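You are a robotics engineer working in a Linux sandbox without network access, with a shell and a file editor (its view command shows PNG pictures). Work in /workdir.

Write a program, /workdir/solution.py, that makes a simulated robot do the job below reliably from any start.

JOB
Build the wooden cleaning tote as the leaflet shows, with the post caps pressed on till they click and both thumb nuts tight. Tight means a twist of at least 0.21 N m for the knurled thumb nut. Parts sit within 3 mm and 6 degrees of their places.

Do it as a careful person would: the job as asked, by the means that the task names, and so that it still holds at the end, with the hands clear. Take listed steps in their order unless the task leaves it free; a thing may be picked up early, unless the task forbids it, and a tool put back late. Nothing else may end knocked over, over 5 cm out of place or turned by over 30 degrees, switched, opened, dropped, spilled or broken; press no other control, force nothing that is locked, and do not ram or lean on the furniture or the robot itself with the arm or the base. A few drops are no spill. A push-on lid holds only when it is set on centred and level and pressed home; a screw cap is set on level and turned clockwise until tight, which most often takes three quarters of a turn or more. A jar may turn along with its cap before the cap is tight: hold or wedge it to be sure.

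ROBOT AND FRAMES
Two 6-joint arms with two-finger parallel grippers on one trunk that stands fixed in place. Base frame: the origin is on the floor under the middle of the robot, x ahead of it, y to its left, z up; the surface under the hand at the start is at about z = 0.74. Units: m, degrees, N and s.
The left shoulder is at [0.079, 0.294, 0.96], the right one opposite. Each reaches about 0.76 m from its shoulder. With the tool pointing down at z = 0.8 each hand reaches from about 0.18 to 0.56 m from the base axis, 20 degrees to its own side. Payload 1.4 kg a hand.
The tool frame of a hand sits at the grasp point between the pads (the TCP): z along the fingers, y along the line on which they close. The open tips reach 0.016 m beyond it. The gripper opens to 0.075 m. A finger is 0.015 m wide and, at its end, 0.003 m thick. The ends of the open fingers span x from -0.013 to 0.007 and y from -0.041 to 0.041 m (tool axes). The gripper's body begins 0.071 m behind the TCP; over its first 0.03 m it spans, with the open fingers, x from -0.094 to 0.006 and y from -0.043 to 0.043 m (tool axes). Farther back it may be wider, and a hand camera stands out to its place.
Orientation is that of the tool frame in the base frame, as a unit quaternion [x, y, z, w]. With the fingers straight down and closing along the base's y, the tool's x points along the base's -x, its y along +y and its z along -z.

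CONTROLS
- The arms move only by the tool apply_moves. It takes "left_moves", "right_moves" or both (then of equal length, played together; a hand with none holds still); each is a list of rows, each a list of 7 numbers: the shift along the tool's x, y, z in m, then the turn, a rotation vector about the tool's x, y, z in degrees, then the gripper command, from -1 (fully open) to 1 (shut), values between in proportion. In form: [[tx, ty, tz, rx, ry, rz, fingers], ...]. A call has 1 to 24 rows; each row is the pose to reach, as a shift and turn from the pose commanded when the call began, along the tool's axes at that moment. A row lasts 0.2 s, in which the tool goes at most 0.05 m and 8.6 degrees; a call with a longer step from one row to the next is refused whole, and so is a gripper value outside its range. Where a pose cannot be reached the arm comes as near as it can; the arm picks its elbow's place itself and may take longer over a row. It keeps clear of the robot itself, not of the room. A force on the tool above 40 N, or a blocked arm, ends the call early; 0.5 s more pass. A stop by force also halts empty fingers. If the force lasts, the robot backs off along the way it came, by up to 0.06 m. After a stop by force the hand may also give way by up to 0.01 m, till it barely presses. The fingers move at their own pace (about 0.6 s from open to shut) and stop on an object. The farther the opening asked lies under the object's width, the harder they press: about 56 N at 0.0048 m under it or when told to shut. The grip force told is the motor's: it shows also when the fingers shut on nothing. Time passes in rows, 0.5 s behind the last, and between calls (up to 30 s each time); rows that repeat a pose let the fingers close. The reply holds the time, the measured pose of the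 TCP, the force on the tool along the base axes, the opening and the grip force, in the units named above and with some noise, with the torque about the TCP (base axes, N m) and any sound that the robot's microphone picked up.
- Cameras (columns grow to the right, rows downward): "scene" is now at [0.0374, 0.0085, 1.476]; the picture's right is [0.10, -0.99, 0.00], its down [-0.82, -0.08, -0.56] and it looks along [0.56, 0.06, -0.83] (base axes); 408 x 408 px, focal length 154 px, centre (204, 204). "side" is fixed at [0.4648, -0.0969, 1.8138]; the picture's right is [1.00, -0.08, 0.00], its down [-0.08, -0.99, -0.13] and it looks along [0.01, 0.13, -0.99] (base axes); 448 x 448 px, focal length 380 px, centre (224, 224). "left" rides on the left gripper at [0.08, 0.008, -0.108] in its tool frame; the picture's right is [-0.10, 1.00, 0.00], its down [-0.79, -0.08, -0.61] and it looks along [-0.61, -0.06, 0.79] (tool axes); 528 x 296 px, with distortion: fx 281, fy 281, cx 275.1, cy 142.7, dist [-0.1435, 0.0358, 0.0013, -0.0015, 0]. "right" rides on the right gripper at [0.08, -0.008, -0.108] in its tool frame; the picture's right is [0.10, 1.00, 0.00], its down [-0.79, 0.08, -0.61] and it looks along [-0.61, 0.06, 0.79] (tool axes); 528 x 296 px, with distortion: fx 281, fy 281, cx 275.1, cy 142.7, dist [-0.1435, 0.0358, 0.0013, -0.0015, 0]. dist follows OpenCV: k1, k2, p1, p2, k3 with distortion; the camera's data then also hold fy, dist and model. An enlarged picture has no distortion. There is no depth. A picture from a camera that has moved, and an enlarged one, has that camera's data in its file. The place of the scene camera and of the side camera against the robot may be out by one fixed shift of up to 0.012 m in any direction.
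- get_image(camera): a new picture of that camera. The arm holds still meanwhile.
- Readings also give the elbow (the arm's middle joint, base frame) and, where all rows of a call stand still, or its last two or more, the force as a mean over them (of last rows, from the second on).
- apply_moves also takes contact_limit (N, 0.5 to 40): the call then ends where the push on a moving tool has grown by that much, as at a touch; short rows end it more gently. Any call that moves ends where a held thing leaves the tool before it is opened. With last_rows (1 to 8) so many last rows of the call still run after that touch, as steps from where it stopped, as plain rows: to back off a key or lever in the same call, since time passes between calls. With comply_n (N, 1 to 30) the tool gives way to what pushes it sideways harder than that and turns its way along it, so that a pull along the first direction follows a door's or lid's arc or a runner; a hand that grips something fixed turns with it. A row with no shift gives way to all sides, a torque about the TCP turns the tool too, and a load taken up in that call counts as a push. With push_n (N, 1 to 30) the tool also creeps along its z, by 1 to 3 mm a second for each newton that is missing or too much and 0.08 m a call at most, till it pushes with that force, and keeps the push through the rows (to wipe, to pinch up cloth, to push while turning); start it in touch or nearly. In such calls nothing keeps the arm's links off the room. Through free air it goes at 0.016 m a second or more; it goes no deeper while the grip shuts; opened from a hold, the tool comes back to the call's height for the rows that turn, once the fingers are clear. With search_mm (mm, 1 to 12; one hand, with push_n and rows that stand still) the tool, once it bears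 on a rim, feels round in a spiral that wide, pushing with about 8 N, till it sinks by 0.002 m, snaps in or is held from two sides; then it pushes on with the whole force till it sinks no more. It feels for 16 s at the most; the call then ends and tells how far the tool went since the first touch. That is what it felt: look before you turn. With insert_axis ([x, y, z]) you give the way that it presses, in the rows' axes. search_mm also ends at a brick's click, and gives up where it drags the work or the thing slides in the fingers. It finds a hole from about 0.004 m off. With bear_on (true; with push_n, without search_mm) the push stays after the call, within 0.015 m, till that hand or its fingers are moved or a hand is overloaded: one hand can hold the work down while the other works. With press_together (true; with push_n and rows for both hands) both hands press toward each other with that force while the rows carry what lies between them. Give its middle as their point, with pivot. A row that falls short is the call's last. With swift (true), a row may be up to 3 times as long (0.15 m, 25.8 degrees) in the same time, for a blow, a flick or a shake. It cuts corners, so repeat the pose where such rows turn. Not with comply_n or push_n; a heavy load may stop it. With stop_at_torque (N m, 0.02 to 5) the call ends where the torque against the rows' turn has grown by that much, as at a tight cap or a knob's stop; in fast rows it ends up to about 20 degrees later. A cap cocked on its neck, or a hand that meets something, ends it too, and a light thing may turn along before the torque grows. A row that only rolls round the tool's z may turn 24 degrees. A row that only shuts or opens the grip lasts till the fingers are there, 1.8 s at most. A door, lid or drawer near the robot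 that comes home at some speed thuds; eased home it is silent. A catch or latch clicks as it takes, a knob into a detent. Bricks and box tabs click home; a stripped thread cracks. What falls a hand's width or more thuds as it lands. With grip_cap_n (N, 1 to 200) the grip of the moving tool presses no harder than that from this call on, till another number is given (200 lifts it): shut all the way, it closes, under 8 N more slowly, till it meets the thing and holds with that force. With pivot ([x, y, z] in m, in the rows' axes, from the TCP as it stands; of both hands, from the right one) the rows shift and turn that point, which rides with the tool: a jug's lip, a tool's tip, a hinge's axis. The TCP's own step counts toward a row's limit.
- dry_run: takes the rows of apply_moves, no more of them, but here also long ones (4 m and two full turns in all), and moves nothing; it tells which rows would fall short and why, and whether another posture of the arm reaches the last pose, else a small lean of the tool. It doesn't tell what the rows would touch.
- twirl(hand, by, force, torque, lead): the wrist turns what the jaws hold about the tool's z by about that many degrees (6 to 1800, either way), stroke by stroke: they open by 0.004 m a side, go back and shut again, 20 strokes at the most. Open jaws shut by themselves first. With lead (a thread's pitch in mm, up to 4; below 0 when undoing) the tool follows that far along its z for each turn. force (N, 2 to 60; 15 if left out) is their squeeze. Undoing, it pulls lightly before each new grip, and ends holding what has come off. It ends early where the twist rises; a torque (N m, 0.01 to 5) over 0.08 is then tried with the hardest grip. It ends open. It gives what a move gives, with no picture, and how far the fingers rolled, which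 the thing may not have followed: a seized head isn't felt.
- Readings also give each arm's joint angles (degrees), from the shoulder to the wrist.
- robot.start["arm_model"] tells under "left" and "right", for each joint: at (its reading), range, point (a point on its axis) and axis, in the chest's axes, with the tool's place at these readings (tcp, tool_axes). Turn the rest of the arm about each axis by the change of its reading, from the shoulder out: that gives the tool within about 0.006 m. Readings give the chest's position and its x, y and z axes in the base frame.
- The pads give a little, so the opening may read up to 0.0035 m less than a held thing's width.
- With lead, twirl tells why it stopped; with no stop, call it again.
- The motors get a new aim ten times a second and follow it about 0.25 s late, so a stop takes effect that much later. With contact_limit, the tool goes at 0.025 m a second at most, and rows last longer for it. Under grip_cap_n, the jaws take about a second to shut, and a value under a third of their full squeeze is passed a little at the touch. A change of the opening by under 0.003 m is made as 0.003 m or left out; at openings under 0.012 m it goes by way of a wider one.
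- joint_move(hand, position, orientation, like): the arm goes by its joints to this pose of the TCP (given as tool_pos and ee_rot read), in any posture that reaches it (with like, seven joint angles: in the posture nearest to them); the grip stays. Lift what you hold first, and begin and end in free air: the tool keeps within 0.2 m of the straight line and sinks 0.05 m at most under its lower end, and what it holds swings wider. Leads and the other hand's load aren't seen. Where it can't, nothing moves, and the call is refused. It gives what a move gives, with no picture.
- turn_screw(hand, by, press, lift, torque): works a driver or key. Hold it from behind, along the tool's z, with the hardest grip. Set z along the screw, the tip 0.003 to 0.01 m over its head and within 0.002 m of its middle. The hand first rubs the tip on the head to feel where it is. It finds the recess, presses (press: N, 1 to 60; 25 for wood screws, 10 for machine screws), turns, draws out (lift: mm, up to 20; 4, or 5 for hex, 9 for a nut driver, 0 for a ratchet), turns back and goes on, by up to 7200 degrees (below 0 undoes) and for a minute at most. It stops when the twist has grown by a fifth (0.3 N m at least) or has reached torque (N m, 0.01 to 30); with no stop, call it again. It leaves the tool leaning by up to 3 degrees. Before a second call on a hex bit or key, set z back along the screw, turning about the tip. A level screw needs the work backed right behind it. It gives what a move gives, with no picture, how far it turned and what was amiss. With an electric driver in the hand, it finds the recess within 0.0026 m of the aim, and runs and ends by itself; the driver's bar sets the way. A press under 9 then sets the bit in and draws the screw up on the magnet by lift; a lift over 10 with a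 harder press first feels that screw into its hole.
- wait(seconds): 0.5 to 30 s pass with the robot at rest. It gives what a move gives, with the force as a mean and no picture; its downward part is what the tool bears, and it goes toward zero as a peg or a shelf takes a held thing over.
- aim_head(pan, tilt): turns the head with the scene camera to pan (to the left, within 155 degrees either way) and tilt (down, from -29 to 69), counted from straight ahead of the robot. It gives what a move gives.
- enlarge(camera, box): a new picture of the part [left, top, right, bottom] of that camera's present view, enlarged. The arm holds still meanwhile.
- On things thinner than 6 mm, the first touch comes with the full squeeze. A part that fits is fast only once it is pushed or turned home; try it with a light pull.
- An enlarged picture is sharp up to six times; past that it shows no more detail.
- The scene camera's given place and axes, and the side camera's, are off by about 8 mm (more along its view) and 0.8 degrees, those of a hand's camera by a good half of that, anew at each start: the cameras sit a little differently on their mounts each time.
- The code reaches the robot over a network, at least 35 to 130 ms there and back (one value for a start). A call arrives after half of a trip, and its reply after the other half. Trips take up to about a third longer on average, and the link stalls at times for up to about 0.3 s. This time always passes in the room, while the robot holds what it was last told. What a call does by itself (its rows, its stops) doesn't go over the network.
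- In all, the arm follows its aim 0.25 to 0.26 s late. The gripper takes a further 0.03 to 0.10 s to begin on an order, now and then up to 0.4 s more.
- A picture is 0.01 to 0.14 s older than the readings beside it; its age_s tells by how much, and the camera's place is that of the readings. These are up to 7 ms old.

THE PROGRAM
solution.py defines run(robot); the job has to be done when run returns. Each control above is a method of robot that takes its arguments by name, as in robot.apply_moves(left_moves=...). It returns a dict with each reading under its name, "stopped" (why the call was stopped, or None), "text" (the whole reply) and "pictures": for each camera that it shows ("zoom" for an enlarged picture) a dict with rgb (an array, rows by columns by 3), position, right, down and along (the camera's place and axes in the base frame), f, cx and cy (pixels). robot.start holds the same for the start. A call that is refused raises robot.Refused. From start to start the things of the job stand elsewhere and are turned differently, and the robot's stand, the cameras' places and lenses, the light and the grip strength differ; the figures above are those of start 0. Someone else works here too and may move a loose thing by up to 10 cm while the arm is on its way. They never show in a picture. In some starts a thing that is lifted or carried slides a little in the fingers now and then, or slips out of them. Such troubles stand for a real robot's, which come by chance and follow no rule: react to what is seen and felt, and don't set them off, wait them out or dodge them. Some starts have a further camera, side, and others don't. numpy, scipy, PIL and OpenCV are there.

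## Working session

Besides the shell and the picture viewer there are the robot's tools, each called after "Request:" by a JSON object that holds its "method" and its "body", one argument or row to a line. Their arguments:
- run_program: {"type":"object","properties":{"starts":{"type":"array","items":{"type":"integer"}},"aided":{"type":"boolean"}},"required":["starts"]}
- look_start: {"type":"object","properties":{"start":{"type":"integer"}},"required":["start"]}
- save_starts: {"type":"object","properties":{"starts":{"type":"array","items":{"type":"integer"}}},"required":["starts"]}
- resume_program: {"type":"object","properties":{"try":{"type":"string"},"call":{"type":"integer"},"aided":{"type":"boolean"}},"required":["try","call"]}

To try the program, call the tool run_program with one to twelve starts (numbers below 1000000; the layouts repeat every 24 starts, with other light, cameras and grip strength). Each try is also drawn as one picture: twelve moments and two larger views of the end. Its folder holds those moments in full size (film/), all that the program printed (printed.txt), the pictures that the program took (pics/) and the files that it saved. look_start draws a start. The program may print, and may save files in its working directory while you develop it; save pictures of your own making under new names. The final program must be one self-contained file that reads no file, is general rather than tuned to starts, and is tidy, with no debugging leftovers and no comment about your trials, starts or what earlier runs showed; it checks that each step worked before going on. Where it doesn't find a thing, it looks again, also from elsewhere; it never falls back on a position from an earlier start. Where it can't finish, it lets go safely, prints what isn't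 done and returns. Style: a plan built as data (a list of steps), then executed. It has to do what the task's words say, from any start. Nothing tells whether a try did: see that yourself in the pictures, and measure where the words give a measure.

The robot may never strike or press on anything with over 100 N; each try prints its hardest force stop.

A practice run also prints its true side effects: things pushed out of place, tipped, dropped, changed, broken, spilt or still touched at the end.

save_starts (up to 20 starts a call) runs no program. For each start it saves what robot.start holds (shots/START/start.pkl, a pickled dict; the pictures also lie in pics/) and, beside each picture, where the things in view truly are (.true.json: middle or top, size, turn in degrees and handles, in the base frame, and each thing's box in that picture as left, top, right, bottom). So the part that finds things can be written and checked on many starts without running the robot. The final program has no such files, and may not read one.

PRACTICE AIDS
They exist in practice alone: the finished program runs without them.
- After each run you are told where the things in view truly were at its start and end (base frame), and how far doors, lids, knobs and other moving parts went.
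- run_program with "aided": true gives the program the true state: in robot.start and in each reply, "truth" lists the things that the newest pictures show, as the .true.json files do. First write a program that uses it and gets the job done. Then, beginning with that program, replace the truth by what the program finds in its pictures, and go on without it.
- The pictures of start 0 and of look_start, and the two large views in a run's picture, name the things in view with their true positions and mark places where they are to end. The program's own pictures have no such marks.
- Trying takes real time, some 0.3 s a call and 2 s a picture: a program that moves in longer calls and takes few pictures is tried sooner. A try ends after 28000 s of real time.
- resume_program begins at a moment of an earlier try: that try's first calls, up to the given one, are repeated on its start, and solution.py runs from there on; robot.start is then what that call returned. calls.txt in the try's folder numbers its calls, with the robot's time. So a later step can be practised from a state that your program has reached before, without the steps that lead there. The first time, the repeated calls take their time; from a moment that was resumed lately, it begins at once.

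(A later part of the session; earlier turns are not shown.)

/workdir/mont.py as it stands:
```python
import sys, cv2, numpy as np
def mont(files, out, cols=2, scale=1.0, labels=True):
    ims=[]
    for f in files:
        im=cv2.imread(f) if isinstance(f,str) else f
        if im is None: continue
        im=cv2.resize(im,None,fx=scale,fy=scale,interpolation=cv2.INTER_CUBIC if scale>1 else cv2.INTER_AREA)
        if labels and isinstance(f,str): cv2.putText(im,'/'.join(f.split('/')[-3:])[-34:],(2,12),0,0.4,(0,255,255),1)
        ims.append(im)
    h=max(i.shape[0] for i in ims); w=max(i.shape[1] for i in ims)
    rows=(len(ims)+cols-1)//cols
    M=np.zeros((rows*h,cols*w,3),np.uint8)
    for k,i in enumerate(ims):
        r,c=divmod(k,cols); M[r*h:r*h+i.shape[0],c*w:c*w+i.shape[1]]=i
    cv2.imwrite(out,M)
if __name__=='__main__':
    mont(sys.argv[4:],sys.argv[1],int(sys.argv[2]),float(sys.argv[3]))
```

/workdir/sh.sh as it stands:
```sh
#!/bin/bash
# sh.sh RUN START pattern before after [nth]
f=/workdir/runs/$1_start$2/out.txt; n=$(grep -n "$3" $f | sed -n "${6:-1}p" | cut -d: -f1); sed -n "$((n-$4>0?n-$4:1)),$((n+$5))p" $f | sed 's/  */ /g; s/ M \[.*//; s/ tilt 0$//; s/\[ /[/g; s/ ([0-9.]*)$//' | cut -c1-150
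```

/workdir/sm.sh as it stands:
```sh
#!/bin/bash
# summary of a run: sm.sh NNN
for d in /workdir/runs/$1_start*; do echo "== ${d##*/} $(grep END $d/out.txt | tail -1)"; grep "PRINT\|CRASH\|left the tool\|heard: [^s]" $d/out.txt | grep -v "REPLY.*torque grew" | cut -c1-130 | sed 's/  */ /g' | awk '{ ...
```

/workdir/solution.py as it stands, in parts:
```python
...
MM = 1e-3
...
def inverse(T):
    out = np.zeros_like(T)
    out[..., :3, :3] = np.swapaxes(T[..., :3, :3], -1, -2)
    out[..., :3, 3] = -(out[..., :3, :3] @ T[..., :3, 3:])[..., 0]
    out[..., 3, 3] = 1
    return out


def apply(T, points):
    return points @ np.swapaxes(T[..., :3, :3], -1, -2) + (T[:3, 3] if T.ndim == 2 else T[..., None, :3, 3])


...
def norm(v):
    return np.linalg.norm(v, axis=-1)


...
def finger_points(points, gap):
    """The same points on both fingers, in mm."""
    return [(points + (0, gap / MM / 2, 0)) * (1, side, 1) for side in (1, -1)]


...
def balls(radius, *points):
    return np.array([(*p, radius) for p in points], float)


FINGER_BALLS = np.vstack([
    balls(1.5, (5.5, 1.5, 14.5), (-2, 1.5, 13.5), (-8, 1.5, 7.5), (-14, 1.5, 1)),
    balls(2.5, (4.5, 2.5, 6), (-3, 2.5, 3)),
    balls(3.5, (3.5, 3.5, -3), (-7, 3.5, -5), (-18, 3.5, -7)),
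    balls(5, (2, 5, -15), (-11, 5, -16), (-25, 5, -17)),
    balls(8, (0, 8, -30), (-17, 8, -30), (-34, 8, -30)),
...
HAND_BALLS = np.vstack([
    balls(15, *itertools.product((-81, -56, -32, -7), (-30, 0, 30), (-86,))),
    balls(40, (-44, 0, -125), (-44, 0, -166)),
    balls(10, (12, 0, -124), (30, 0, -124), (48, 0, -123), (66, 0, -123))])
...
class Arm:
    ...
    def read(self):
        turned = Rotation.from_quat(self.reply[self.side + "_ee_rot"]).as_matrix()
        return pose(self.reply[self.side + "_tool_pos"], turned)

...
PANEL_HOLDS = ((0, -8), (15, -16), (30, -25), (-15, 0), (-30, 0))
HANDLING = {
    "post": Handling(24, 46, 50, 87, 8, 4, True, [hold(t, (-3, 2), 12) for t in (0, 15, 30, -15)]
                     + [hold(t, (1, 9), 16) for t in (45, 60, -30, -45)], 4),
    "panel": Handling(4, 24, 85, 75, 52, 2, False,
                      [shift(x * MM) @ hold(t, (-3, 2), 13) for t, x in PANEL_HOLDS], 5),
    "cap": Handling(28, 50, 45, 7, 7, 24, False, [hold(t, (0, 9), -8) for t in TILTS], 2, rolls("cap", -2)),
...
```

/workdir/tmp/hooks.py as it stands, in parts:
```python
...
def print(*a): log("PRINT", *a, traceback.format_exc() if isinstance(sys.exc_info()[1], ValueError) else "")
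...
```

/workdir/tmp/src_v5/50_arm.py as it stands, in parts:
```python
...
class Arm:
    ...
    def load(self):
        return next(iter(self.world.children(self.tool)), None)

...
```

```bash
cd /workdir; ./sh.sh 030 48 "does not go in" 24 3 | cut -c1-170; echo; ./sh.sh 030 51 "does not go in" 24 3 | cut -c1-170
```

```text
[452 653] settle True [0.1 -0.3 0.3 0.4 -0.3 0.8]
[453 654] .4 [-0.1 0.2 71.4 -0.1 0.1 71.6] lag [-1. 1.6 -6.5] F [-1.4 1.1 -0.1]
[454 656] .4 [-0.2 0.1 65.4 -0.2 0. 65.5] lag [-1.2 1.8 -8.5] F [0.4 0.2 0.7]
[454 656] lower panel True 65.5
[455 657] .4 [-1.6 -0.6 61.6 -1.6 -0.9 62.2] lag [-1.8 3. -19.8] F [2.1 -1.8 7.1]
[456 658] .4 [-1.9 -0.5 61.4 -1.8 -0.6 62.2] lag [-1.7 3.1 -21.1] F [1.1 -0.9 7.4]
[457 662] .16 [-2.2 -0.6 61. -2.2 -0.3 61.8] lag [-1.5 3.4 -13.9] F [1.2 -1.8 3.9]
[458 666] .16 [-2.9 -0.6 59.6 -2.9 -0.2 60.7] lag [-1.5 3.9 -12.9] F [3.2 -2. 4.4]
[458 666] lower panel False 60.1
[459 668] .9 [-0.8 1.7 76.6 -0.8 2. 77. ] lag [-0.1 2.1 0.5] F [0. 0.5 -1.3]
[460 668] see panel None
[460 668] see#180 base True s0.80 e1198 su0 tier0/1 wood d [0. 0.8 -0.1 0.1 -0. -0. ] 
[461 670] .1 [-0.3 -0. 79.2 -0.3 -0.1 79.5] lag [-0.4 2.1 -0.3] F [1.3 -0.7 -0.1]
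[461 670] settle True [-0. -0.3 0.2 0.1 -0.3 0.5]
[462 671] .4 [-0.9 0.5 74.7 -0.9 0.2 75.1] lag [-0.4 2.7 -3.8] F [2.1 -0.5 -0.1]
[463 672] .4 [-0.8 -0.4 71.4 -0.8 -0.7 71.9] lag [-1.3 3.2 -4.9] F [-3.5 1. -2.1]
[464 676] .16 [-1.9 -0.6 67.9 -1.9 0. 68.6] lag [-1.1 4.1 -4.7] F [9.5 -3.3 1.5]
[464 676] lower panel True 68.3
[465 678] .4 [-2.5 -1.1 60.6 -2.5 -0.8 61.9] lag [-1.3 4.4 -9.7] F [1.2 -0.2 2.7]
[466 679] .4 [-2.6 -1.1 60.2 -2.6 -0.8 61.5] lag [-1.3 4.5 -13.6] F [1.6 -0.2 3.6]
[467 683] .16 [-2.5 -1.3 60. -2.5 -0.7 61.2] lag [-1.4 4.5 -7.5] F [-1.6 0.3 -0.3]
[468 687] .16 [-2.4 -1.3 59.3 -2.4 -1.3 60.3] lag [-1.6 4.6 -7.1] F [3.1 -1.7 1.2]
[468 687] lower panel False 59.8
[469 689] .9 [-0.2 1.1 82.5 -0.2 1. 82.5] lag [0.1 2.6 1.2] F [-0.4 -0.5 -1.3]
[469 689] PRINT put in the white side panel 4: the panel does not go in 
[470 692] route room 4 mid 40 40 via [-10 -27 64 79 22 30 43 -18 99 79 4 11]
[472 700] swing l p[79. 512. 981.] q[86. -3. 107. 80. 2. -3.]
[480 700] see#181 base True s0.78 e3208 su5 tier0/1 wood d [-0.3 0.7 1.4 -0.3 -0.4 0.3] 

[396 562] .4 [1.1 0.2 66.8 1.1 0.4 67.2] lag [-0.6 -0.2 -5.7] F [-0.8 0.2 -0.7]
[396 562] lower panel True 67.0
[397 563] .4 [0.8 -0. 64.1 0.8 0.2 64.2] lag [-0.6 -0.2 -18.2] F [1.1 -1.5 8.3]
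[398 567] .16 [0.4 1.1 63.4 0.4 1.2 63.8] lag [-1.5 -0.8 -11.3] F [-3.6 4.6 1.1]
[399 571] .16 [1.2 -0.1 62.5 1.2 -0.3 63.1] lag [-0.2 0. -11. ] F [0.7 -1.4 2.2]
[399 571] lower panel False 62.8
[400 573] .8 [0.2 -0.4 78.4 0.2 -0.4 78. ] lag [-0.2 -0.7 1.9] F [0.2 -0.8 -2. ]
[401 573] see panel None
[401 573] see#152 base True s0.74 e821 su0 tier0/1 wood d [0.5 -0.1 0.6 0.1 -0.1 -0. ] 
[402 574] .1 [0.1 -0.8 78.4 0.1 -0.9 77.9] lag [0.3 -0.3 2.2] F [-0.3 0.1 -0.9]
[403 575] .1 [-0.3 1.1 81.2 -0.3 1.7 81.1] lag [-1. -0.7 -0.1] F [-2.9 4.5 -2.2]
[404 576] .1 [-0.1 0.7 80.5 -0.1 1.1 80.7] lag [-1.4 -1. -1.1] F [2.3 -2.4 1. ]
[405 576] .1 [0.6 -0.2 79.3 0.6 -0. 79.7] lag [-0.9 -0.6 -1. ] F [1.6 -2.1 0. ]
[405 576] settle True [-0.1 -0.6 0.3 0. -0.6 0.7]
[406 578] .4 [0.8 0.3 75.4 0.8 0.3 75.9] lag [-1.5 -0.1 -5.1] F [0.6 -0.3 0.7]
[407 579] .4 [1.3 0.8 71.3 1.3 0.6 72.4] lag [-2.3 0.5 -5. ] F [0. -1.1 -0.6]
[408 581] .4 [1.6 -0.1 69. 1.6 -0.4 69.9] lag [-1.6 1. -6.5] F [0.4 -0.5 0.5]
[408 581] lower panel True 69.5
[409 582] .4 [1.6 0.4 63.4 1.6 -0. 64.6] lag [-1.8 0.8 -12.3] F [1.5 -1.3 4.9]
[410 584] .4 [1.7 0.6 63.1 1.7 0.4 64.5] lag [-2.1 0.7 -17.6] F [1.1 -0.3 6.7]
[411 587] .16 [1.6 1.2 63.5 1.6 0.6 65. ] lag [-2.3 0.5 -9.1] F [0.9 -1.8 3.6]
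[412 591] .16 [1.6 -0.1 63. 1.6 -0.5 64.1] lag [-1.4 0.9 -8.1] F [-0.7 0.9 0.5]
[412 591] lower panel False 63.5
[413 593] .8 [1.2 -0.8 81. 1.2 -1.3 81.6] lag [-0.9 0.8 1.9] F [0.4 0.7 -1.5]
[413 593] PRINT put in the white side panel 2: the panel does not go in 
[414 596] route room 3 mid 40 40 via [16 -9 87 50 8 36 35 -1 94 59 8 -11]
[416 605] swing l p[81. 514. 978.] q[83. -3. 107. 77. -3. 2.]
[424 605] see#153 base True s0.81 e3546 su3 tier0/1 wood d [-0.1 -1.5 0.8 0.2 0.2 0.3] 
```

```bash
cd /workdir; ./sh.sh 030 48 "does not go in" 48 -24 | cut -c1-150 | head -26; echo ...; ./sh.sh 030 48 "does not go in" -15 75 | grep -v "see#.* \(cap\|nut\|bar\|leaflet\)" | cut -c1-130
```

```text
[434 629] see#170 rack True s0.63 e1485 su1 tier0/1 None d [-0.7 -0. -0.1 -0.1 0.1 0. ] 
[434 629] see#171 panel True s0.91 e261 su5 tier0/1 white d [-0.7 0.1 0.8 0.2 0.9 0.1] 
[436 632] see#172 rack True s0.73 e1511 su2 tier0/1 None d [0.2 -0.4 -0.1 0. -0. -0.1] 
[438 634] see#173 panel True s0.81 e239 su1 tier0/2 white d [-0. -0.1 -0. -0. -0. -0.1] 
[438 634] route room 33 mid 40 15 via [-4 35 59 78 -8 -8 -39 33 57 38 16 32]
[440 643] .33 [-14.1 -2.9 111.1 -14.1 -3.1 111. ] lag [-1.6 0.6 -6.8] F [-0.3 -0.6 0.1]
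[440 643] swing l p[432. 30. 929.] q[-30. 34. 73. 62. 29. 59.]
[441 643] see#174 base True s0.79 e704 su1 tier0/1 None d [1.4 0.9 -0. 0.2 -0.3 -0. ] 
[442 643] see#175 panel True s0.76 e60 su0 tier0/2 white d [0. 0. 0.1 -0. -0. -0. ] 
[442 643] see#176 base True s0.83 e746 su0 tier0/1 white d [0.1 -0. 0.1 0. -0. -0. ] 
[443 645] .4 [-11.5 2. 95.7 -11.5 2.1 95. ] lag [1.6 -1.9 -0.7] F [-1.4 -1.2 0.5]
[444 646] .1 [-12.8 0.9 94.7 -12.8 1. 94.3] lag [1.9 -2.2 -0.2] F [-0.9 -0.5 1. ]
[445 647] .1 [-13.3 -0.6 94.7 -13.3 -0.5 94.7] lag [1.2 -2.3 0. ] F [-7.3 2.7 -1.8]
[445 647] settle True [0.6 0.4 -0.3 0.5 0.4 -0.3]
[446 648] .3 [-0.5 1.6 87.4 -0.5 1.4 87.1] lag [0.7 0.7 5.4] F [3.1 -2.6 0.2]
[447 649] .1 [-0.1 1.1 90.5 -0.1 0.7 90.7] lag [1.2 0.5 6.4] F [-0.8 0.6 -1.4]
[447 649] settle True [-1.1 0. -2.5 -0.7 -0. -2.3]
[448 650] .2 [-1.4 -1.1 88.3 -1.4 -0.7 88.6] lag [-0.6 1.2 -5.3] F [7.7 -2.9 -0.1]
[449 651] .1 [-0.6 -0.1 84.9 -0.6 0.1 85. ] lag [-0.4 1.4 -5.8] F [-0.3 0.3 1.1]
[449 651] settle True [0.1 -0.6 1.9 -0.1 -0.5 2. ]
[450 651] see panel None
[450 651] see#178 base True s0.81 e1163 su0 tier0/1 brown d [0.5 -0. 0.3 -0. -0. 0.1] 
[451 652] .1 [-0.8 -0.2 81.2 -0.8 0.1 81.6] lag [-0.3 1.7 -6.6] F [-6.5 3.1 -0.2]
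[452 653] .1 [-0.3 -0.2 79.3 -0.3 -0.4 79.8] lag [-0.3 1.5 -6.3] F [0.2 -0.5 0.3]
[452 653] settle True [0.1 -0.3 0.3 0.4 -0.3 0.8]
..../sh.sh: line 3: n--15>0?n--15:1: arithmetic syntax error in expression (error token is "15>0?n--15:1")
```

```bash
cd /workdir; ./sh.sh 030 48 "does not go in" 0 80 | grep -v "see#.* \(cap\|nut\|bar\|leaflet\)" | cut -c1-130 | tail -62; python3 mont.py tmp/m.jpg 3 0.7 runs/030_start48/o017[3-8].jpg; ls runs/030_start48/o017*
```

```text
[480 700] see#191 panel True s0.90 e260 su2 tier0/1 blue d [0.1 -0.1 -0.1 -0.1 0.1 -0.1] 
[480 700] see#192 panel True s0.89 e269 su6 tier0/1 blue d [0.2 0.1 -0. -0.1 0.1 -0.1] 
[480 700] survey missing []
[480 700] recover missing []
[480 700] route room 40 mid 40 15 via [47 -23 99 62 12 7 -20 -5 80 21 17 49]
[482 714] .44 [-10.1 1.1 102.5 -10.1 0.2 102.7] lag [0.4 -3.7 1.5] F [-9.4 4.3 -3.4]
[482 714] swing l p[430. 33. 921.] q[-30. 34. 74. 62. 29. 58.]
[483 714] see#193 base True s0.77 e741 su2 tier0/1 None d [-0. 0.4 -1. 0.2 0.2 -0.4] 
[484 714] see panel None
[484 714] see#195 base True s0.78 e752 su1 tier0/1 wood d [-0.3 -0.1 -0. -0. 0.1 -0. ] 
[485 716] .2 [-12.2 -0.5 96.2 -12.2 -0.6 96. ] lag [-0.9 -1.3 -1.4] F [5.1 -3.5 1.2]
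[486 717] .1 [-14. 0.8 92.4 -14. 1.1 92.4] lag [0.1 -0.7 1.4] F [5.1 -2.5 1.4]
[486 717] settle True [-0.9 -0.2 -2.6 -1.2 -0.1 -2.6]
[487 718] .3 [-2.5 -2.1 90.8 -2.5 -1.9 90.6] lag [-1.9 2.8 2.2] F [2.2 -1.6 0.2]
[488 719] .1 [-0.4 -0.4 92.7 -0.4 0.1 92.6] lag [-1.7 2.5 1.8] F [2.4 -2.1 -0.5]
[488 719] settle True [0.3 -0.4 -0.3 -0.1 -0.4 -0.4]
[489 720] .2 [0.6 2.8 83.6 0.6 2.5 83.5] lag [2.3 -0.8 -0.7] F [6. -2.8 1. ]
[490 720] .1 [0.4 2.2 83.4 0.4 2.1 83.5] lag [3.7 -1.2 -1. ] F [-1.9 0.6 -0.8]
[491 721] .1 [-1. -0.7 85.5 -1. -0.8 85.7] lag [2.8 -0.2 -3.3] F [-6.1 2.4 -2.3]
[492 722] .1 [-1.2 -0.4 85. -1.2 -0.5 85.4] lag [2.9 0.5 -4.6] F [7.4 -2.8 1.2]
[493 723] .1 [0.6 -1.2 83.4 0.6 -0.9 83.6] lag [2. -0.4 -4.6] F [-0.5 -0.5 -0.1]
[493 723] settle False [1.3 0.5 0.4 1. 0.5 0.6]
[494 723] see panel None
[494 723] see#197 base True s0.80 e1148 su2 tier0/1 brown d [2. -0.4 -0.4 0.1 -0. 0.4] 
[495 724] .1 [-0.9 -0.3 81.4 -0.9 0.1 81.5] lag [1.9 0.1 -5.8] F [-0.5 -1.1 0.1]
[496 725] .1 [-0.7 -0.1 80. -0.7 0.2 80.3] lag [2. 0.4 -6.2] F [0.6 -0.6 1.1]
[497 726] .1 [-0.5 -0. 78.6 -0.5 0. 78.7] lag [2. 0.7 -5.6] F [0. -0.4 0.9]
[497 726] settle True [-0. -0.5 -0.4 -0.1 -0.5 -0.3]
[498 727] .4 [-0.7 -0.1 72.3 -0.7 -0.1 72.4] lag [1.7 1.3 -7.2] F [-0.8 -0.2 0.8]
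[499 728] .4 [-1.4 -0.7 64.8 -1.4 -0.6 65.2] lag [1.1 1.9 -6.2] F [0.6 -1.1 0.1]
[499 728] lower panel True 65.0
[500 730] .4 [-3. -1.1 58.5 -3. -1. 59.6] lag [0.9 3.2 -16.2] F [1.8 -1.2 5.9]
[501 731] .4 [-3.1 -1.1 58.4 -3.1 -1. 59.5] lag [0.9 3.3 -17.1] F [2.6 -0.5 5.8]
[502 735] .16 [-3. -0.9 57.7 -3. -0.6 58.4] lag [1.2 3.4 -12.4] F [-9. 3.5 0.7]
[503 739] .16 [-3.6 -0.4 56.2 -3.6 0. 56.7] lag [1.3 4.1 -11.9] F [1.3 -2.1 5.8]
[503 739] lower panel False 56.4
[504 742] .9 [-1.1 0.9 76.5 -1.1 0.7 76.6] lag [2.1 1.6 1.6] F [0.3 -0.1 0.2]
[505 742] see panel None
[505 742] see#199 base True s0.80 e1176 su0 tier0/1 wood d [0.3 0.2 -0.4 0. -0. 0.1] 
[506 743] .1 [-1.4 0.8 77.7 -1.4 0.7 77.9] lag [2.2 2.5 2.2] F [0.8 -1.8 -1.7]
[507 744] .1 [-1.6 -0.3 80.6 -1.6 -0.3 80.9] lag [2. 3.6 0.3] F [2. 0. -1.1]
[508 744] .1 [-1.2 -0.5 80.3 -1.2 -0.4 80.6] lag [1.6 4.3 -0.7] F [2.9 -3. 1.2]
[509 745] .1 [-1.2 -0.5 79.9 -1.2 -0.3 80.3] lag [1.5 5. -1.3] F [2.7 -2.3 1. ]
[510 746] .1 [-0.9 -0.2 80.3 -0.9 0.2 80.5] lag [1.8 5.5 -2.2] F [8.3 -4.4 -0.2]
[511 747] .1 [-1. -0.5 79.7 -1. -0.1 80.2] lag [1.7 6. -2.6] F [0.5 -1.9 -0.3]
[511 747] settle False [0.4 -1.1 0.7 0. -1. 1.2]
[512 748] .4 [-1. -1.2 74.6 -1. -0.9 75.6] lag [0.9 6.6 -5.5] F [1.9 -1.9 0.9]
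[513 750] .4 [-1.2 -1.7 71. -1.2 -1.5 72.2] lag [-0.5 7.6 -6.6] F [2.1 -2.1 0.2]
[514 751] .4 [-1.6 -2. 69.4 -1.6 -1.7 70.7] lag [-0.6 8. -8.6] F [2.1 -2.4 0.6]
[515 755] .16 [-1.2 -1.3 64. -1.2 -0.9 65.2] lag [-0.2 7.7 -4.8] F [1.9 -1.7 0.1]
[515 755] lower panel True 64.6
[516 756] .4 [-3.1 -1.8 59.8 -3.1 -1.4 61.9] lag [-0.3 9.3 -15.1] F [2.7 -1.6 3.6]
[517 758] .4 [-3.1 -1.9 59.5 -3.1 -1.5 61.6] lag [-0.4 9.3 -15.3] F [3.3 -3.6 5.5]
[518 761] .16 [-2.6 -2. 59.4 -2.5 -2.2 60.7] lag [-0.7 9.2 -9.6] F [5.2 -3.4 2.6]
[519 765] .16 [-2.6 -2.4 58.4 -2.6 -2.3 60.1] lag [-1.1 9.1 -9.2] F [3.4 -2.1 2. ]
[519 765] lower panel False 59.2
[520 768] .9 [-0.1 -1.3 78.4 -0.1 -1.3 79.1] lag [-0.4 6.5 2.8] F [0.6 -0.6 -3.1]
[520 768] PRINT put in the white side panel 4: the panel does not go in 
[521 770] route room 2 mid 40 40 via [1 -27 53 77 17 28 26 -37 83 78 4 4]
[523 779] swing l p[81. 514. 984.] q[86. -3. 107. 80. 2. -3.]
[531 779] see#200 base True s0.79 e3245 su2 tier0/1 wood d [0.4 -0.1 0.6 -0.2 -0.3 0.6] 
[531 779] see#202 rack True s0.77 e2066 su0 tier0/1 None d [-0. 0. 0. -0. 0. -0.] 
runs/030_start48/o0170.jpg
runs/030_start48/o0171.jpg
runs/030_start48/o0172.jpg
runs/030_start48/o0173.jpg
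runs/030_start48/o0174.jpg
runs/030_start48/o0175.jpg
runs/030_start48/o0176.jpg
runs/030_start48/o0178.jpg
```

View /workdir/tmp/m.jpg

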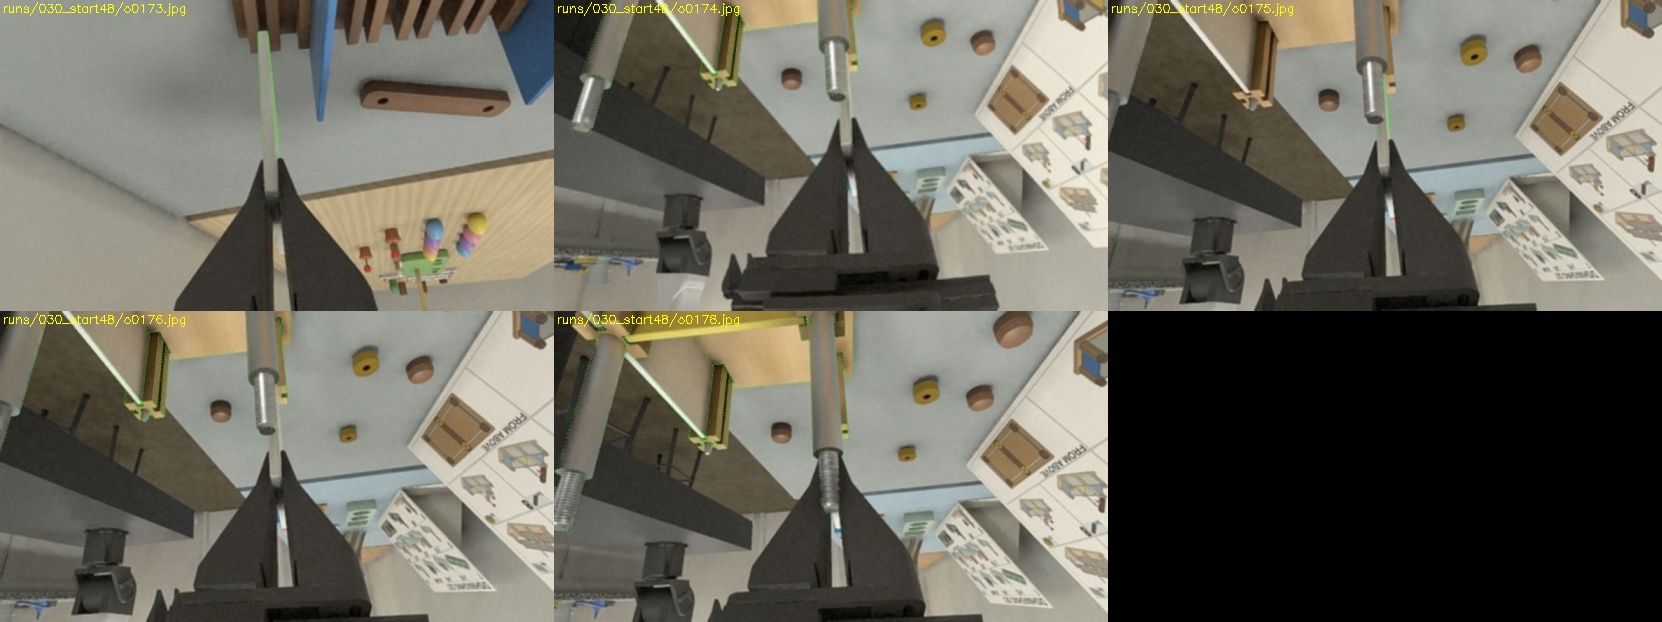

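```bash
cd /workdir; cat src/40_space.py; for s in 48 51; do grep -n "PRINT" runs/030_start$s/out.txt; done; grep -c "lower panel False" runs/02[67]*/out.txt runs/030*/out.txt | grep -v ":0"; grep -h "lower panel False" runs/02[67]*/out.txt runs/030*/out.txt | awk '{print int($(NF-1))}' | sort -n | tr '\n' ' '
```

```text
# -------------------------------------------------------------- free space

def balls(radius, *points):
    return np.array([(*p, radius) for p in points], float)


FINGER_BALLS = np.vstack([
    balls(1.5, (5.5, 1.5, 14.5), (-2, 1.5, 13.5), (-8, 1.5, 7.5), (-14, 1.5, 1)),
    balls(2.5, (4.5, 2.5, 6), (-3, 2.5, 3)),
    balls(3.5, (3.5, 3.5, -3), (-7, 3.5, -5), (-18, 3.5, -7)),
    balls(5, (2, 5, -15), (-11, 5, -16), (-25, 5, -17)),
    balls(8, (0, 8, -30), (-17, 8, -30), (-34, 8, -30)),
    balls(11, (0, 11, -47), (-22, 11, -47), (-46, 11, -47), (8, 11, -60), (-18, 11, -66), (-42, 11, -66),
          (-66, 11, -72), (-86, 11, -74))])
HAND_BALLS = np.vstack([
    balls(15, *itertools.product((-81, -56, -32, -7), (-30, 0, 30), (-86,))),
    balls(40, (-44, 0, -125), (-44, 0, -166)),
    balls(10, (12, 0, -124), (30, 0, -124), (48, 0, -123), (66, 0, -123))])
WRIST_BALLS = balls(38, (-45, 0, 74)) * MM
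FOREARM_BALLS = balls(45, (0, 0, 0), (-60, 0, 70), (-60, 0, 130), (-60, 0, 190), (-60, 0, 245)) * MM


def filling(shape, T):
    """Balls that fill the box around a small part at pose T."""
    low, high = shape.bounds()
    radius = (high - low).min() / 2
    axes = [np.linspace(a + radius, b - radius, 1 + round((b - a - 2 * radius) / 0.016)) for a, b in zip(low, high)]
    centres = apply(T, np.array(list(itertools.product(*axes))))
    return np.c_[centres, np.full(len(centres), radius * 1.1)]


class Space:
    """The room that an arm has with a given opening and load, among the known things but those named."""

    FAR = 0.04

    def __init__(self, world, tool, gap, load=None, but=()):
        self.tool, self.side, self.table_z = tool, tool.side, world.table.world()[2, 3]
        self.obstacles = [(thing.shape, thing.world()) for thing in world.things
                          if thing.known() and thing is not load and thing not in but]
        if not world.base.known():
            self.obstacles.append((UNSEEN, np.eye(4)))
        fingers = [np.c_[points, FINGER_BALLS[:, 3]] for points in finger_points(FINGER_BALLS[:, :3], gap)]
        hand = np.vstack([*fingers, HAND_BALLS, balls(21, (88, 8 * SIDES[self.side], -119))]) * MM
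        carried = filling(load.shape, load.T) if load else np.zeros((0, 4))
        self.parts = ((6, np.vstack([carried, hand])), (3, WRIST_BALLS), (2, FOREARM_BALLS))
        self.radii = np.concatenate([part[:, 3] for _, part in self.parts])
        self.may_touch = (self.radii < 4 * MM) | (np.arange(len(self.radii)) < len(carried))

    def centres(self, q):
        frames = chain(self.side, q)
        return np.concatenate([apply(frames[k], part[:, :3]) for k, part in self.parts], -2)

    def room(self, q):
        """For each posture the least distance to anything (negative out of reach) and the height over the table."""
        read = self.tool.as_read(q)
        ok = ((read > JOINT_LOW - 8 * DEG) & (read < JOINT_HIGH + 2 * DEG)).all(-1)
        room, height = np.full(ok.shape, -1.0), np.zeros(ok.shape)
        centres = self.centres(q[ok])
        radii = np.broadcast_to(self.radii, centres.shape[:2])
        heights = centres[..., 2] - radii - self.table_z
        gaps = np.where(self.may_touch & (heights > 0), self.FAR, np.minimum(heights, self.FAR))
        for shape, T, points in [(*thing, centres) for thing in self.obstacles] + [(BODY, np.eye(4), self.centres(read[ok]))]:
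            corners = apply(T, shape.corners())
            near = heights + self.table_z < corners[:, 2].max() + self.FAR
            near[near] = (np.abs(points[near] - corners.mean(0)) - radii[near][:, None]
                          < np.ptp(corners, axis=0) / 2 + self.FAR).all(1)
            if near.any():
                gaps[near] = np.minimum(gaps[near], shape.distance(apply(inverse(T), points[near])) - radii[near])
        room[ok], height[ok] = gaps.min(1), heights.min(1)
        return room, height

    def reach(self, T, heights=(0,)):
        """The strain of holding the tool at poses T, each raised by each of the heights."""
        return np.max([strain(self.tool.as_read(backward(self.side, raised(T, h)))) for h in heights], 0)

    def effort(self, T, heights=(0,), wanted=0.015):
        """The same, plus a cost for having less room than wanted; infinite where the arm does not fit."""
        cost = self.reach(T, heights)
        ok = np.isfinite(cost)
        if ok.any():
            room = self.room(backward(self.side, np.array([raised(T[ok], h) for h in heights])))[0].min(0)
            cost[ok] += np.where(room > wanted / 10, 3 * np.maximum(1 - room / wanted, 0) ** 2, np.inf)
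        return cost

    def route(self, start, goal, wanted=0.03):
        """Four postures from start to goal; the way between them keeps the wanted distance wherever it can."""
        ends = np.array([start, goal])
        (end_room, end_height), end_places = self.room(ends), forward(self.side, ends)[:, :3, 3]
        least = min(wanted / 2.5, end_room.min() - 1.5 * MM)

        def costs(routes):
            t = np.linspace(0, 1, count)[:, None]
            q = routes[:, :-1, None] * (1 - t) + routes[:, 1:, None] * t
            places = forward(self.side, q)[..., :3, 3]
            steps = norm(np.diff(places, axis=2)) + 0.05 * norm(np.diff(q, axis=2))
            room, height = (value[..., 1:] for value in self.room(q))
            needed = (end_room - 3 * MM + 0.2 * norm(places[..., 1:, None, :] - end_places)).min(-1)
            lack = np.maximum(np.minimum(needed, 0.9 * wanted) - room, 0).max((1, 2))
            burden = 30 * np.maximum(1 - room / wanted, 0) ** 2 + 10 * np.maximum(1 - height / 0.11, 0) ** 2
            burden = (steps * burden).sum((1, 2))
            blocked = ((room < least) | (height < min(0, end_height.min() - MM))).any((1, 2))
            return np.c_[steps.sum((1, 2)) + burden + 300 * lack + 1000 * blocked, burden, lack]

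        best = start + np.outer(np.linspace(0, 1, 4), goal - start)
        count = int(np.clip(norm(goal - start) / (5 * DEG), 8, 22))
        lowest, burden, lack = costs(best[None])[0]
        for k, scale in enumerate((1, 0.6, 0.3, 0.6) * 6):
            if lowest < 1000 and lack < k * 0.3 * MM + 1e-6 and (burden < 0.15 or k >= 4):
                break
            routes = np.repeat(best[None], 16, 0)
            routes[:, 1:3] += RANDOM.normal((0, -6, -4, 0, 0, 0), (12, 12, 12, 12, 4, 12), (16, 2, 6)) * DEG * scale
            routes[:, 1:3] = np.clip(routes[:, 1:3], JOINT_LOW + JOINT_SPARE, JOINT_HIGH - JOINT_SPARE)
            found = costs(routes)
            if found[:, 0].min() < lowest:
                best, (lowest, burden, lack) = routes[found[:, 0].argmin()], found[found[:, 0].argmin()]
        if lowest >= 1000:
            raise Trouble("there is no free way for the arm")
        return best


599:[ 469  689] PRINT put in the white side panel 4: the panel does not go in 
669:[ 520  768] PRINT put in the white side panel 4: the panel does not go in 
775:[ 600  880] PRINT put in the white side panel 4: the panel does not go in 
848:[ 655  962] PRINT put in the white side panel 4: the panel does not go in 
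901:[ 691 1022] PRINT put in the white side panel 4: the panel does not go in 
963:[ 734 1092] PRINT put in the white side panel 4: the panel does not go in 
1067:[ 811 1198] PRINT put in the white side panel 4: the panel does not go in 
1840:[1484 2286] PRINT The tote is built. 
506:[ 413  593] PRINT put in the white side panel 2: the panel does not go in 
569:[ 455  660] PRINT put in the white side panel 2: the panel does not go in 
1425:[1196 1776] PRINT The tote is built. 
runs/026_start24/out.txt:2
runs/026_start32/out.txt:1
runs/026_start45/out.txt:1
runs/027_start33/out.txt:1
runs/027_start89/out.txt:1
runs/030_start48/out.txt:15
runs/030_start51/out.txt:4
1 2 5 9 21 21 53 55 55 56 56 56 56 57 58 59 59 59 59 60 60 62 63 66 66 
```

```bash
cd /workdir; sed -i 's/if(k!=p) print; p=k/print/' sm.sh; ./sm.sh 030 30 | awk '{print}' | grep -v "built\|REPLY" | cut -c1-110 | grep -c PRINT; ./sm.sh 030 30 | grep -v "built\|REPLY" | cut -c1-110 | grep -v "white side panel 4: the panel does not"; head -c 600 runs/030_start48/calls.txt; echo; sed -n 455,458p runs/030_start48/calls.txt | cut -c1-300; ls runs/030_start48/pics | tail -3; python3 - <<'E'
import pickle,glob,numpy as np
np.set_printoptions(precision=1,suppress=True,linewidth=200)
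for s in (48,51):
  for f in sorted(glob.glob(f'/workdir/runs/030_start{s}/k*.pkl')):
    d=pickle.load(open(f,'rb'))
    if s==48 and not 170<int(f[-8:-4])<330: continue
    if s==51 and not 145<int(f[-8:-4])<200: continue
    B=[T for k,T in d['others'] if k=='base'][0]
    P=np.linalg.inv(B)@d['T']
    if abs(abs(P[1,3])-.055)<.008 and abs(P[0,3])<.09 and P[2,3]<.18:
        C=np.linalg.inv(d['T'])
        print(s,f[-8:-4],'panel in base',P[:3,3]*1e3,'yaw %.0f'%np.degrees(np.arctan2(P[1,0],P[0,0])),'cam in panel',C[:3,3]*1e3,'axis',C[:3,2]*10)
E
```

```text
20
== 030_start48 [1484 2286] END real 3529 cpu 200
== 030_start49 [1222 1934] END real 2935 cpu 224
[ 341 514] PRINT lay out the parts that the tote would hem in: something holds the hand back 
== 030_start50 [ 993 1507] END real 2342 cpu 151
== 030_start51 [1196 1776] END real 2817 cpu 174
[ 413 593] PRINT put in the white side panel 2: the panel does not go in 
[ 455 660] PRINT put in the white side panel 2: the panel does not go in 
== 030_start52 [1107 1781] END real 2706 cpu 184
[ 259 399] PRINT put in the corner post 3: something has been moved 
== 030_start53 [1053 1640] END real 2549 cpu 153
== 030_start55 [1134 1797] END real 2768 cpu 196
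[ 466 712] PRINT put in the white side panel 3: the panel is not as it was seen before 
== 030_start56 [1178 1819] END real 2779 cpu 194
[ 94 164] PRINT set the base within reach: the base has to be gripped anew 
[ 828 1190] PRINT put in the handle bar: the bar is not in the fingers 
== 030_start57 [1019 1547] END real 2453 cpu 172
[ 175 273] PRINT put in the corner post 4: the post stands otherwise than was thought 
[ 819 1218] PRINT screw on the thumb nut 2: the arm was stopped in row 7 (right hand): the held thing left the
== 030_start58 [1157 1758] END real 2621 cpu 181
[ 434 631] PRINT put in the white side panel 3: the panel stands otherwise than was thought 
[ 619 877] PRINT put in the post cap 2: something has been moved 
== 030_start59 [1147 1866] END real 2742 cpu 199
[ 140 231] PRINT set the base within reach: the base sticks 
== 030_start63 [1109 1769] END real 2643 cpu 185
[ 614 931] PRINT put in the post cap 2: something has been moved 
1 4.9 s apply_moves
2 8.9 s apply_moves
3 10.0 s aim_head
4 10.1 s enlarge
5 10.2 s enlarge
6 10.3 s enlarge
7 10.4 s enlarge
8 10.5 s enlarge
9 10.6 s enlarge
10 10.7 s enlarge
11 10.8 s enlarge
12 44.6 s apply_moves
13 45.8 s apply_moves
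14 45.9 s enlarge
15 47.0 s apply_moves
16 47.1 s enlarge
17 48.2 s apply_moves
18 48.2 s get_image
19 48.4 s get_image
20 51.5 s apply_moves
21 51.6 s get_image
22 56.8 s apply_moves
23 56.9 s get_image
24 60.6 s apply_moves
25 60.7 s get_image
26 63.4 s apply_moves
27 63.5 s get_image
28 68.8 s apply_moves
29 74.2 s apply_moves
30 76.8 s apply_moves
31 78.
455 656.9 s apply_moves
456 658.3 s apply_moves
457 662.1 s apply_moves
458 665.9 s apply_moves
996_left.png
997_zoom.json
997_zoom.png
48 0175 panel in base [-69.  -56.4 163.6] yaw -180 cam in panel [-161.7    5.8   82.5] axis [ 9.3 -0.6 -3.7]
48 0227 panel in base [-69.3 -56.3 164.4] yaw -180 cam in panel [-160.8    5.2   85.9] axis [ 9.2 -0.6 -3.8]
48 0246 panel in base [-65.1 -57.5 157.7] yaw -179 cam in panel [-161.6    5.4   84.5] axis [ 9.2 -0.6 -3.8]
48 0316 panel in base [-68.  -55.1 165.5] yaw -180 cam in panel [-160.3    5.6   87.8] axis [ 9.2 -0.6 -3.9]
51 0147 panel in base [ 66.3 -50.5 153.2] yaw 1 cam in panel [-130.8    4.9  107. ] axis [ 8.2 -0.6 -5.7]
51 0168 panel in base [ 67.  -58.7 160.7] yaw 1 cam in panel [-133.2    5.7  101.9] axis [ 8.5 -0.7 -5.3]
```

```bash
cd /workdir; cat > tmp/g1.py <<'E'
exec(open('/workdir/solution.py').read().split('# ==== dev hooks')[0])
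np.set_printoptions(precision=1,suppress=True,linewidth=200)
H=HANDLING['panel'].holds
hand=np.vstack([*[np.c_[p,FINGER_BALLS[:,3]] for p in finger_points(FINGER_BALLS[:,:3],.004)],HAND_BALLS,balls(21,(88,8,-119))])
for k,hs in ((2,(75,61,57,52)),(1,(75,63,52)),(0,(63,52,30)),(3,(63,52,30))):
  for h in hs:
    p=apply(inverse(H[k]),np.array([[-55,0,138-h]])*MM)[0]*1e3
    d=norm(hand[:,:3]-p)-hand[:,3]
    print(PANEL_HOLDS[k],h,'stud top in tool',p,'gap %.1f'%d.min(),hand[d.argmin()], 'cam in panel', apply(H[k],np.array([[.08,.008,-.108]]))*1e3)
E
python3 tmp/g1.py; ls runs/030_start48/film; ls runs/030_start48/pics | grep -c side
```

```text
(30, -25) 75 stud top in tool [  6.5   0.  -41.5] gap 4.6 [  0.  13. -47.  11.] cam in panel [[-151.9    8.    83.9]]
(30, -25) 61 stud top in tool [ -0.5   0.  -53.6] gap 3.6 [  0.  13. -47.  11.] cam in panel [[-151.9    8.    83.9]]
(30, -25) 57 stud top in tool [ -2.5   0.  -57.1] gap 5.6 [  0.  13. -47.  11.] cam in panel [[-151.9    8.    83.9]]
(30, -25) 52 stud top in tool [ -5.    0.  -61.4] gap 7.4 [  8.  13. -60.  11.] cam in panel [[-151.9    8.    83.9]]
(15, -16) 75 stud top in tool [ 25.9   0.  -40.8] gap 18.3 [  8.  13. -60.  11.] cam in panel [[-124.6    8.   113.9]]
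(15, -16) 63 stud top in tool [ 22.8   0.  -52.4] gap 10.1 [  8.  13. -60.  11.] cam in panel [[-124.6    8.   113.9]]
(15, -16) 52 stud top in tool [ 19.9   0.  -63. ] gap 6.9 [  8.  13. -60.  11.] cam in panel [[-124.6    8.   113.9]]
(0, -8) 63 stud top in tool [ 44.   0. -46.] gap 29.8 [  8.  13. -60.  11.] cam in panel [[-91.   8. 137.]]
(0, -8) 52 stud top in tool [ 44.   0. -57.] gap 27.4 [  8.  13. -60.  11.] cam in panel [[-91.   8. 137.]]
(0, -8) 30 stud top in tool [ 44.   0. -79.] gap 31.7 [  8.  13. -60.  11.] cam in panel [[-91.   8. 137.]]
(-15, 0) 63 stud top in tool [ 62.9   0.  -31.3] gap 52.3 [  8.  13. -60.  11.] cam in panel [[-51.7   8.  153.5]]
(-15, 0) 52 stud top in tool [ 65.7   0.  -41.9] gap 50.9 [  8.  13. -60.  11.] cam in panel [[-51.7   8.  153.5]]
(-15, 0) 30 stud top in tool [ 71.4   0.  -63.1] gap 37.8 [  88.    8. -119.   21.] cam in panel [[-51.7   8.  153.5]]
00_0s.png
01_79s.png
02_149s.png
03_237s.png
04_364s.png
05_569s.png
06_779s.png
07_1021s.png
08_1261s.png
09_1561s.png
10_1922s.png
11_2286s.png
2
```

```bash
cd /workdir; for s in 48 51; do awk '/STEP put in the white side panel/{on=1} /STEP put in the blue end panel 1/{on=0} on' runs/030_start$s/out.txt | grep "STEP\|carry\|lower\|PRINT\|swing.* 9[0-4][0-9]\.\]" | sed 's/  */ /g' | cut -c1-90 | grep -v "lower panel True 6" | awk '/STEP/{n++} 1' | tail -$([ $s = 48 ] && echo 52 || echo 30); echo; done
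```

```text
[ 312 465] STEP put in the white side panel 1 real 675 cpu 72
[ 312 465] carry 1.3 left (0.1)
[ 326 491] swing l p[332. 162. 927.] q[-33. 14. 102. 69. 1. 58.] (0.1)
[ 346 510] lower panel True 45.7 (0.0)
[ 351 516] STEP put in the white side panel 2 real 744 cpu 75
[ 351 516] carry 1.2 left (0.0)
[ 365 541] swing l p[440. 151. 927.] q[-26. 35. 71. 78. 1. 66.] (0.2)
[ 380 555] lower panel True 44.0 (0.0)
[ 384 561] swing l p[339. 224. 944.] q[-15. 2. 111. 59. 8. 27.] (0.0)
[ 385 561] STEP put in the white side panel 3 real 808 cpu 79
[ 385 561] carry 0.5 left (0.0)
[ 399 588] swing l p[318. 26. 926.] q[-51. 32. 76. 77. 1. 42.] (0.5)
[ 419 608] lower panel True 3.2 (0.0)
[ 423 616] swing l p[220. 125. 945.] q[-47. -11. 122. 58. 1. -5.] (0.1)
[ 424 616] STEP put in the white side panel 4 real 882 cpu 83
[ 424 616] carry 3.6 left (0.0)
[ 440 643] swing l p[432. 30. 929.] q[-30. 34. 73. 62. 29. 59.] (0.2)
[ 458 666] lower panel False 60.1 (0.1)
[ 468 687] lower panel False 59.8 (0.1)
[ 469 689] PRINT put in the white side panel 4: the panel does not go in 
[ 482 714] swing l p[430. 33. 921.] q[-30. 34. 74. 62. 29. 58.] (0.4)
[ 503 739] lower panel False 56.4 (0.1)
[ 519 765] lower panel False 59.2 (0.1)
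[ 520 768] PRINT put in the white side panel 4: the panel does not go in 
[ 532 787] swing l p[488. 370. 900.] q[ 4. 32. 83. 59. -27. -71.] (0.0)
[ 544 801] lower panel True 0.9 (0.0)
[ 549 805] carry 3.2 left (0.0)
[ 565 829] swing l p[433. 30. 930.] q[-31. 34. 72. 63. 27. 58.] (0.4)
[ 584 853] lower panel False 56.4 (0.1)
[ 599 878] lower panel False 56.6 (0.1)
[ 600 880] PRINT put in the white side panel 4: the panel does not go in 
[ 614 908] swing l p[435. 34. 924.] q[-30. 35. 72. 63. 28. 58.] (0.3)
[ 639 936] lower panel False 56.4 (0.1)
[ 654 959] lower panel False 60.6 (0.1)
[ 655 962] PRINT put in the white side panel 4: the panel does not go in 
[ 667 980] swing l p[488. 368. 901.] q[ 4. 32. 83. 60. -26. -71.] (0.0)
[ 680 1002] lower panel False 21.6 (0.1)
[ 690 1021] lower panel False 21.3 (0.1)
[ 691 1022] PRINT put in the white side panel 4: the panel does not go in 
[ 704 1045] swing l p[430. 28. 928.] q[-30. 34. 74. 62. 29. 57.] (0.2)
[ 722 1068] lower panel False 57.9 (0.1)
[ 733 1090] lower panel False 59.1 (0.1)
[ 734 1092] PRINT put in the white side panel 4: the panel does not go in 
[ 757 1124] lower panel True 1.6 (0.0)
[ 762 1128] carry 4.7 left (0.0)
[ 777 1151] swing l p[435. 33. 933.] q[-30. 34. 71. 65. 27. 57.] (0.4)
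[ 796 1175] lower panel False 55.9 (0.1)
[ 810 1196] lower panel False 55.7 (0.1)
[ 811 1198] PRINT put in the white side panel 4: the panel does not go in 
[ 824 1224] swing l p[436. 36. 921.] q[-30. 36. 72. 64. 27. 58.] (0.3)
[ 846 1253] lower panel False 53.5 (0.1)

[ 323 468] STEP put in the white side panel 1 real 705 cpu 70
[ 323 468] carry 2.6 left (0.1)
[ 338 494] swing l p[410. -41. 928.] q[-46. 52. 39. 79. 5. 42.] (0.3)
[ 359 514] lower panel True 41.4 (0.0)
[ 364 522] STEP put in the white side panel 2 real 772 cpu 74
[ 364 522] carry 1.7 left (0.0)
[ 380 548] swing l p[303. -49. 925.] q[-56. 32. 75. 62. 3. 31.] (0.2)
[ 399 571] lower panel False 62.8 (0.0)
[ 412 591] lower panel False 63.5 (0.1)
[ 413 593] PRINT put in the white side panel 2: the panel does not go in 
[ 426 619] swing l p[294. -51. 933.] q[-56. 28. 79. 59. 6. 31.] (0.3)
[ 443 640] lower panel False 66.2 (0.1)
[ 454 658] lower panel False 66.3 (0.0)
[ 455 660] PRINT put in the white side panel 2: the panel does not go in 
[ 467 678] swing l p[374. 286. 909.] q[ -7. 8. 111. 58. -24. -80.] (0.0)
[ 477 692] lower panel True -0.5 (0.0)
[ 482 696] carry 1.9 left (0.1)
[ 500 722] swing l p[296. -55. 924.] q[-58. 34. 72. 64. 2. 31.] (0.4)
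[ 519 740] lower panel True 40.5 (0.0)
[ 523 748] swing l p[176. 12. 948.] q[-69. 6. 105. 59. -13. -35.] (0.1)
[ 524 748] STEP put in the white side panel 3 real 1134 cpu 93
[ 524 748] carry 1.3 left (0.0)
[ 537 769] swing l p[398. 85. 928.] q[-38. 36. 68. 77. -4. 52.] (0.1)
[ 557 787] lower panel True 44.4 (0.0)
[ 561 794] swing l p[349. 70. 931.] q[-39. 19. 93. 57. -10. -20.] (0.1)
[ 562 794] STEP put in the white side panel 4 real 1199 cpu 97
[ 562 794] carry 1.5 left (0.0)
[ 575 818] swing l p[286. 75. 932.] q[-51. 19. 93. 70. -4. 39.] (0.2)
[ 595 836] lower panel True 42.9 (0.0)
[ 599 844] swing l p[242. 66. 933.] q[-53. 3. 111. 56. -13. -34.] (0.1)
```

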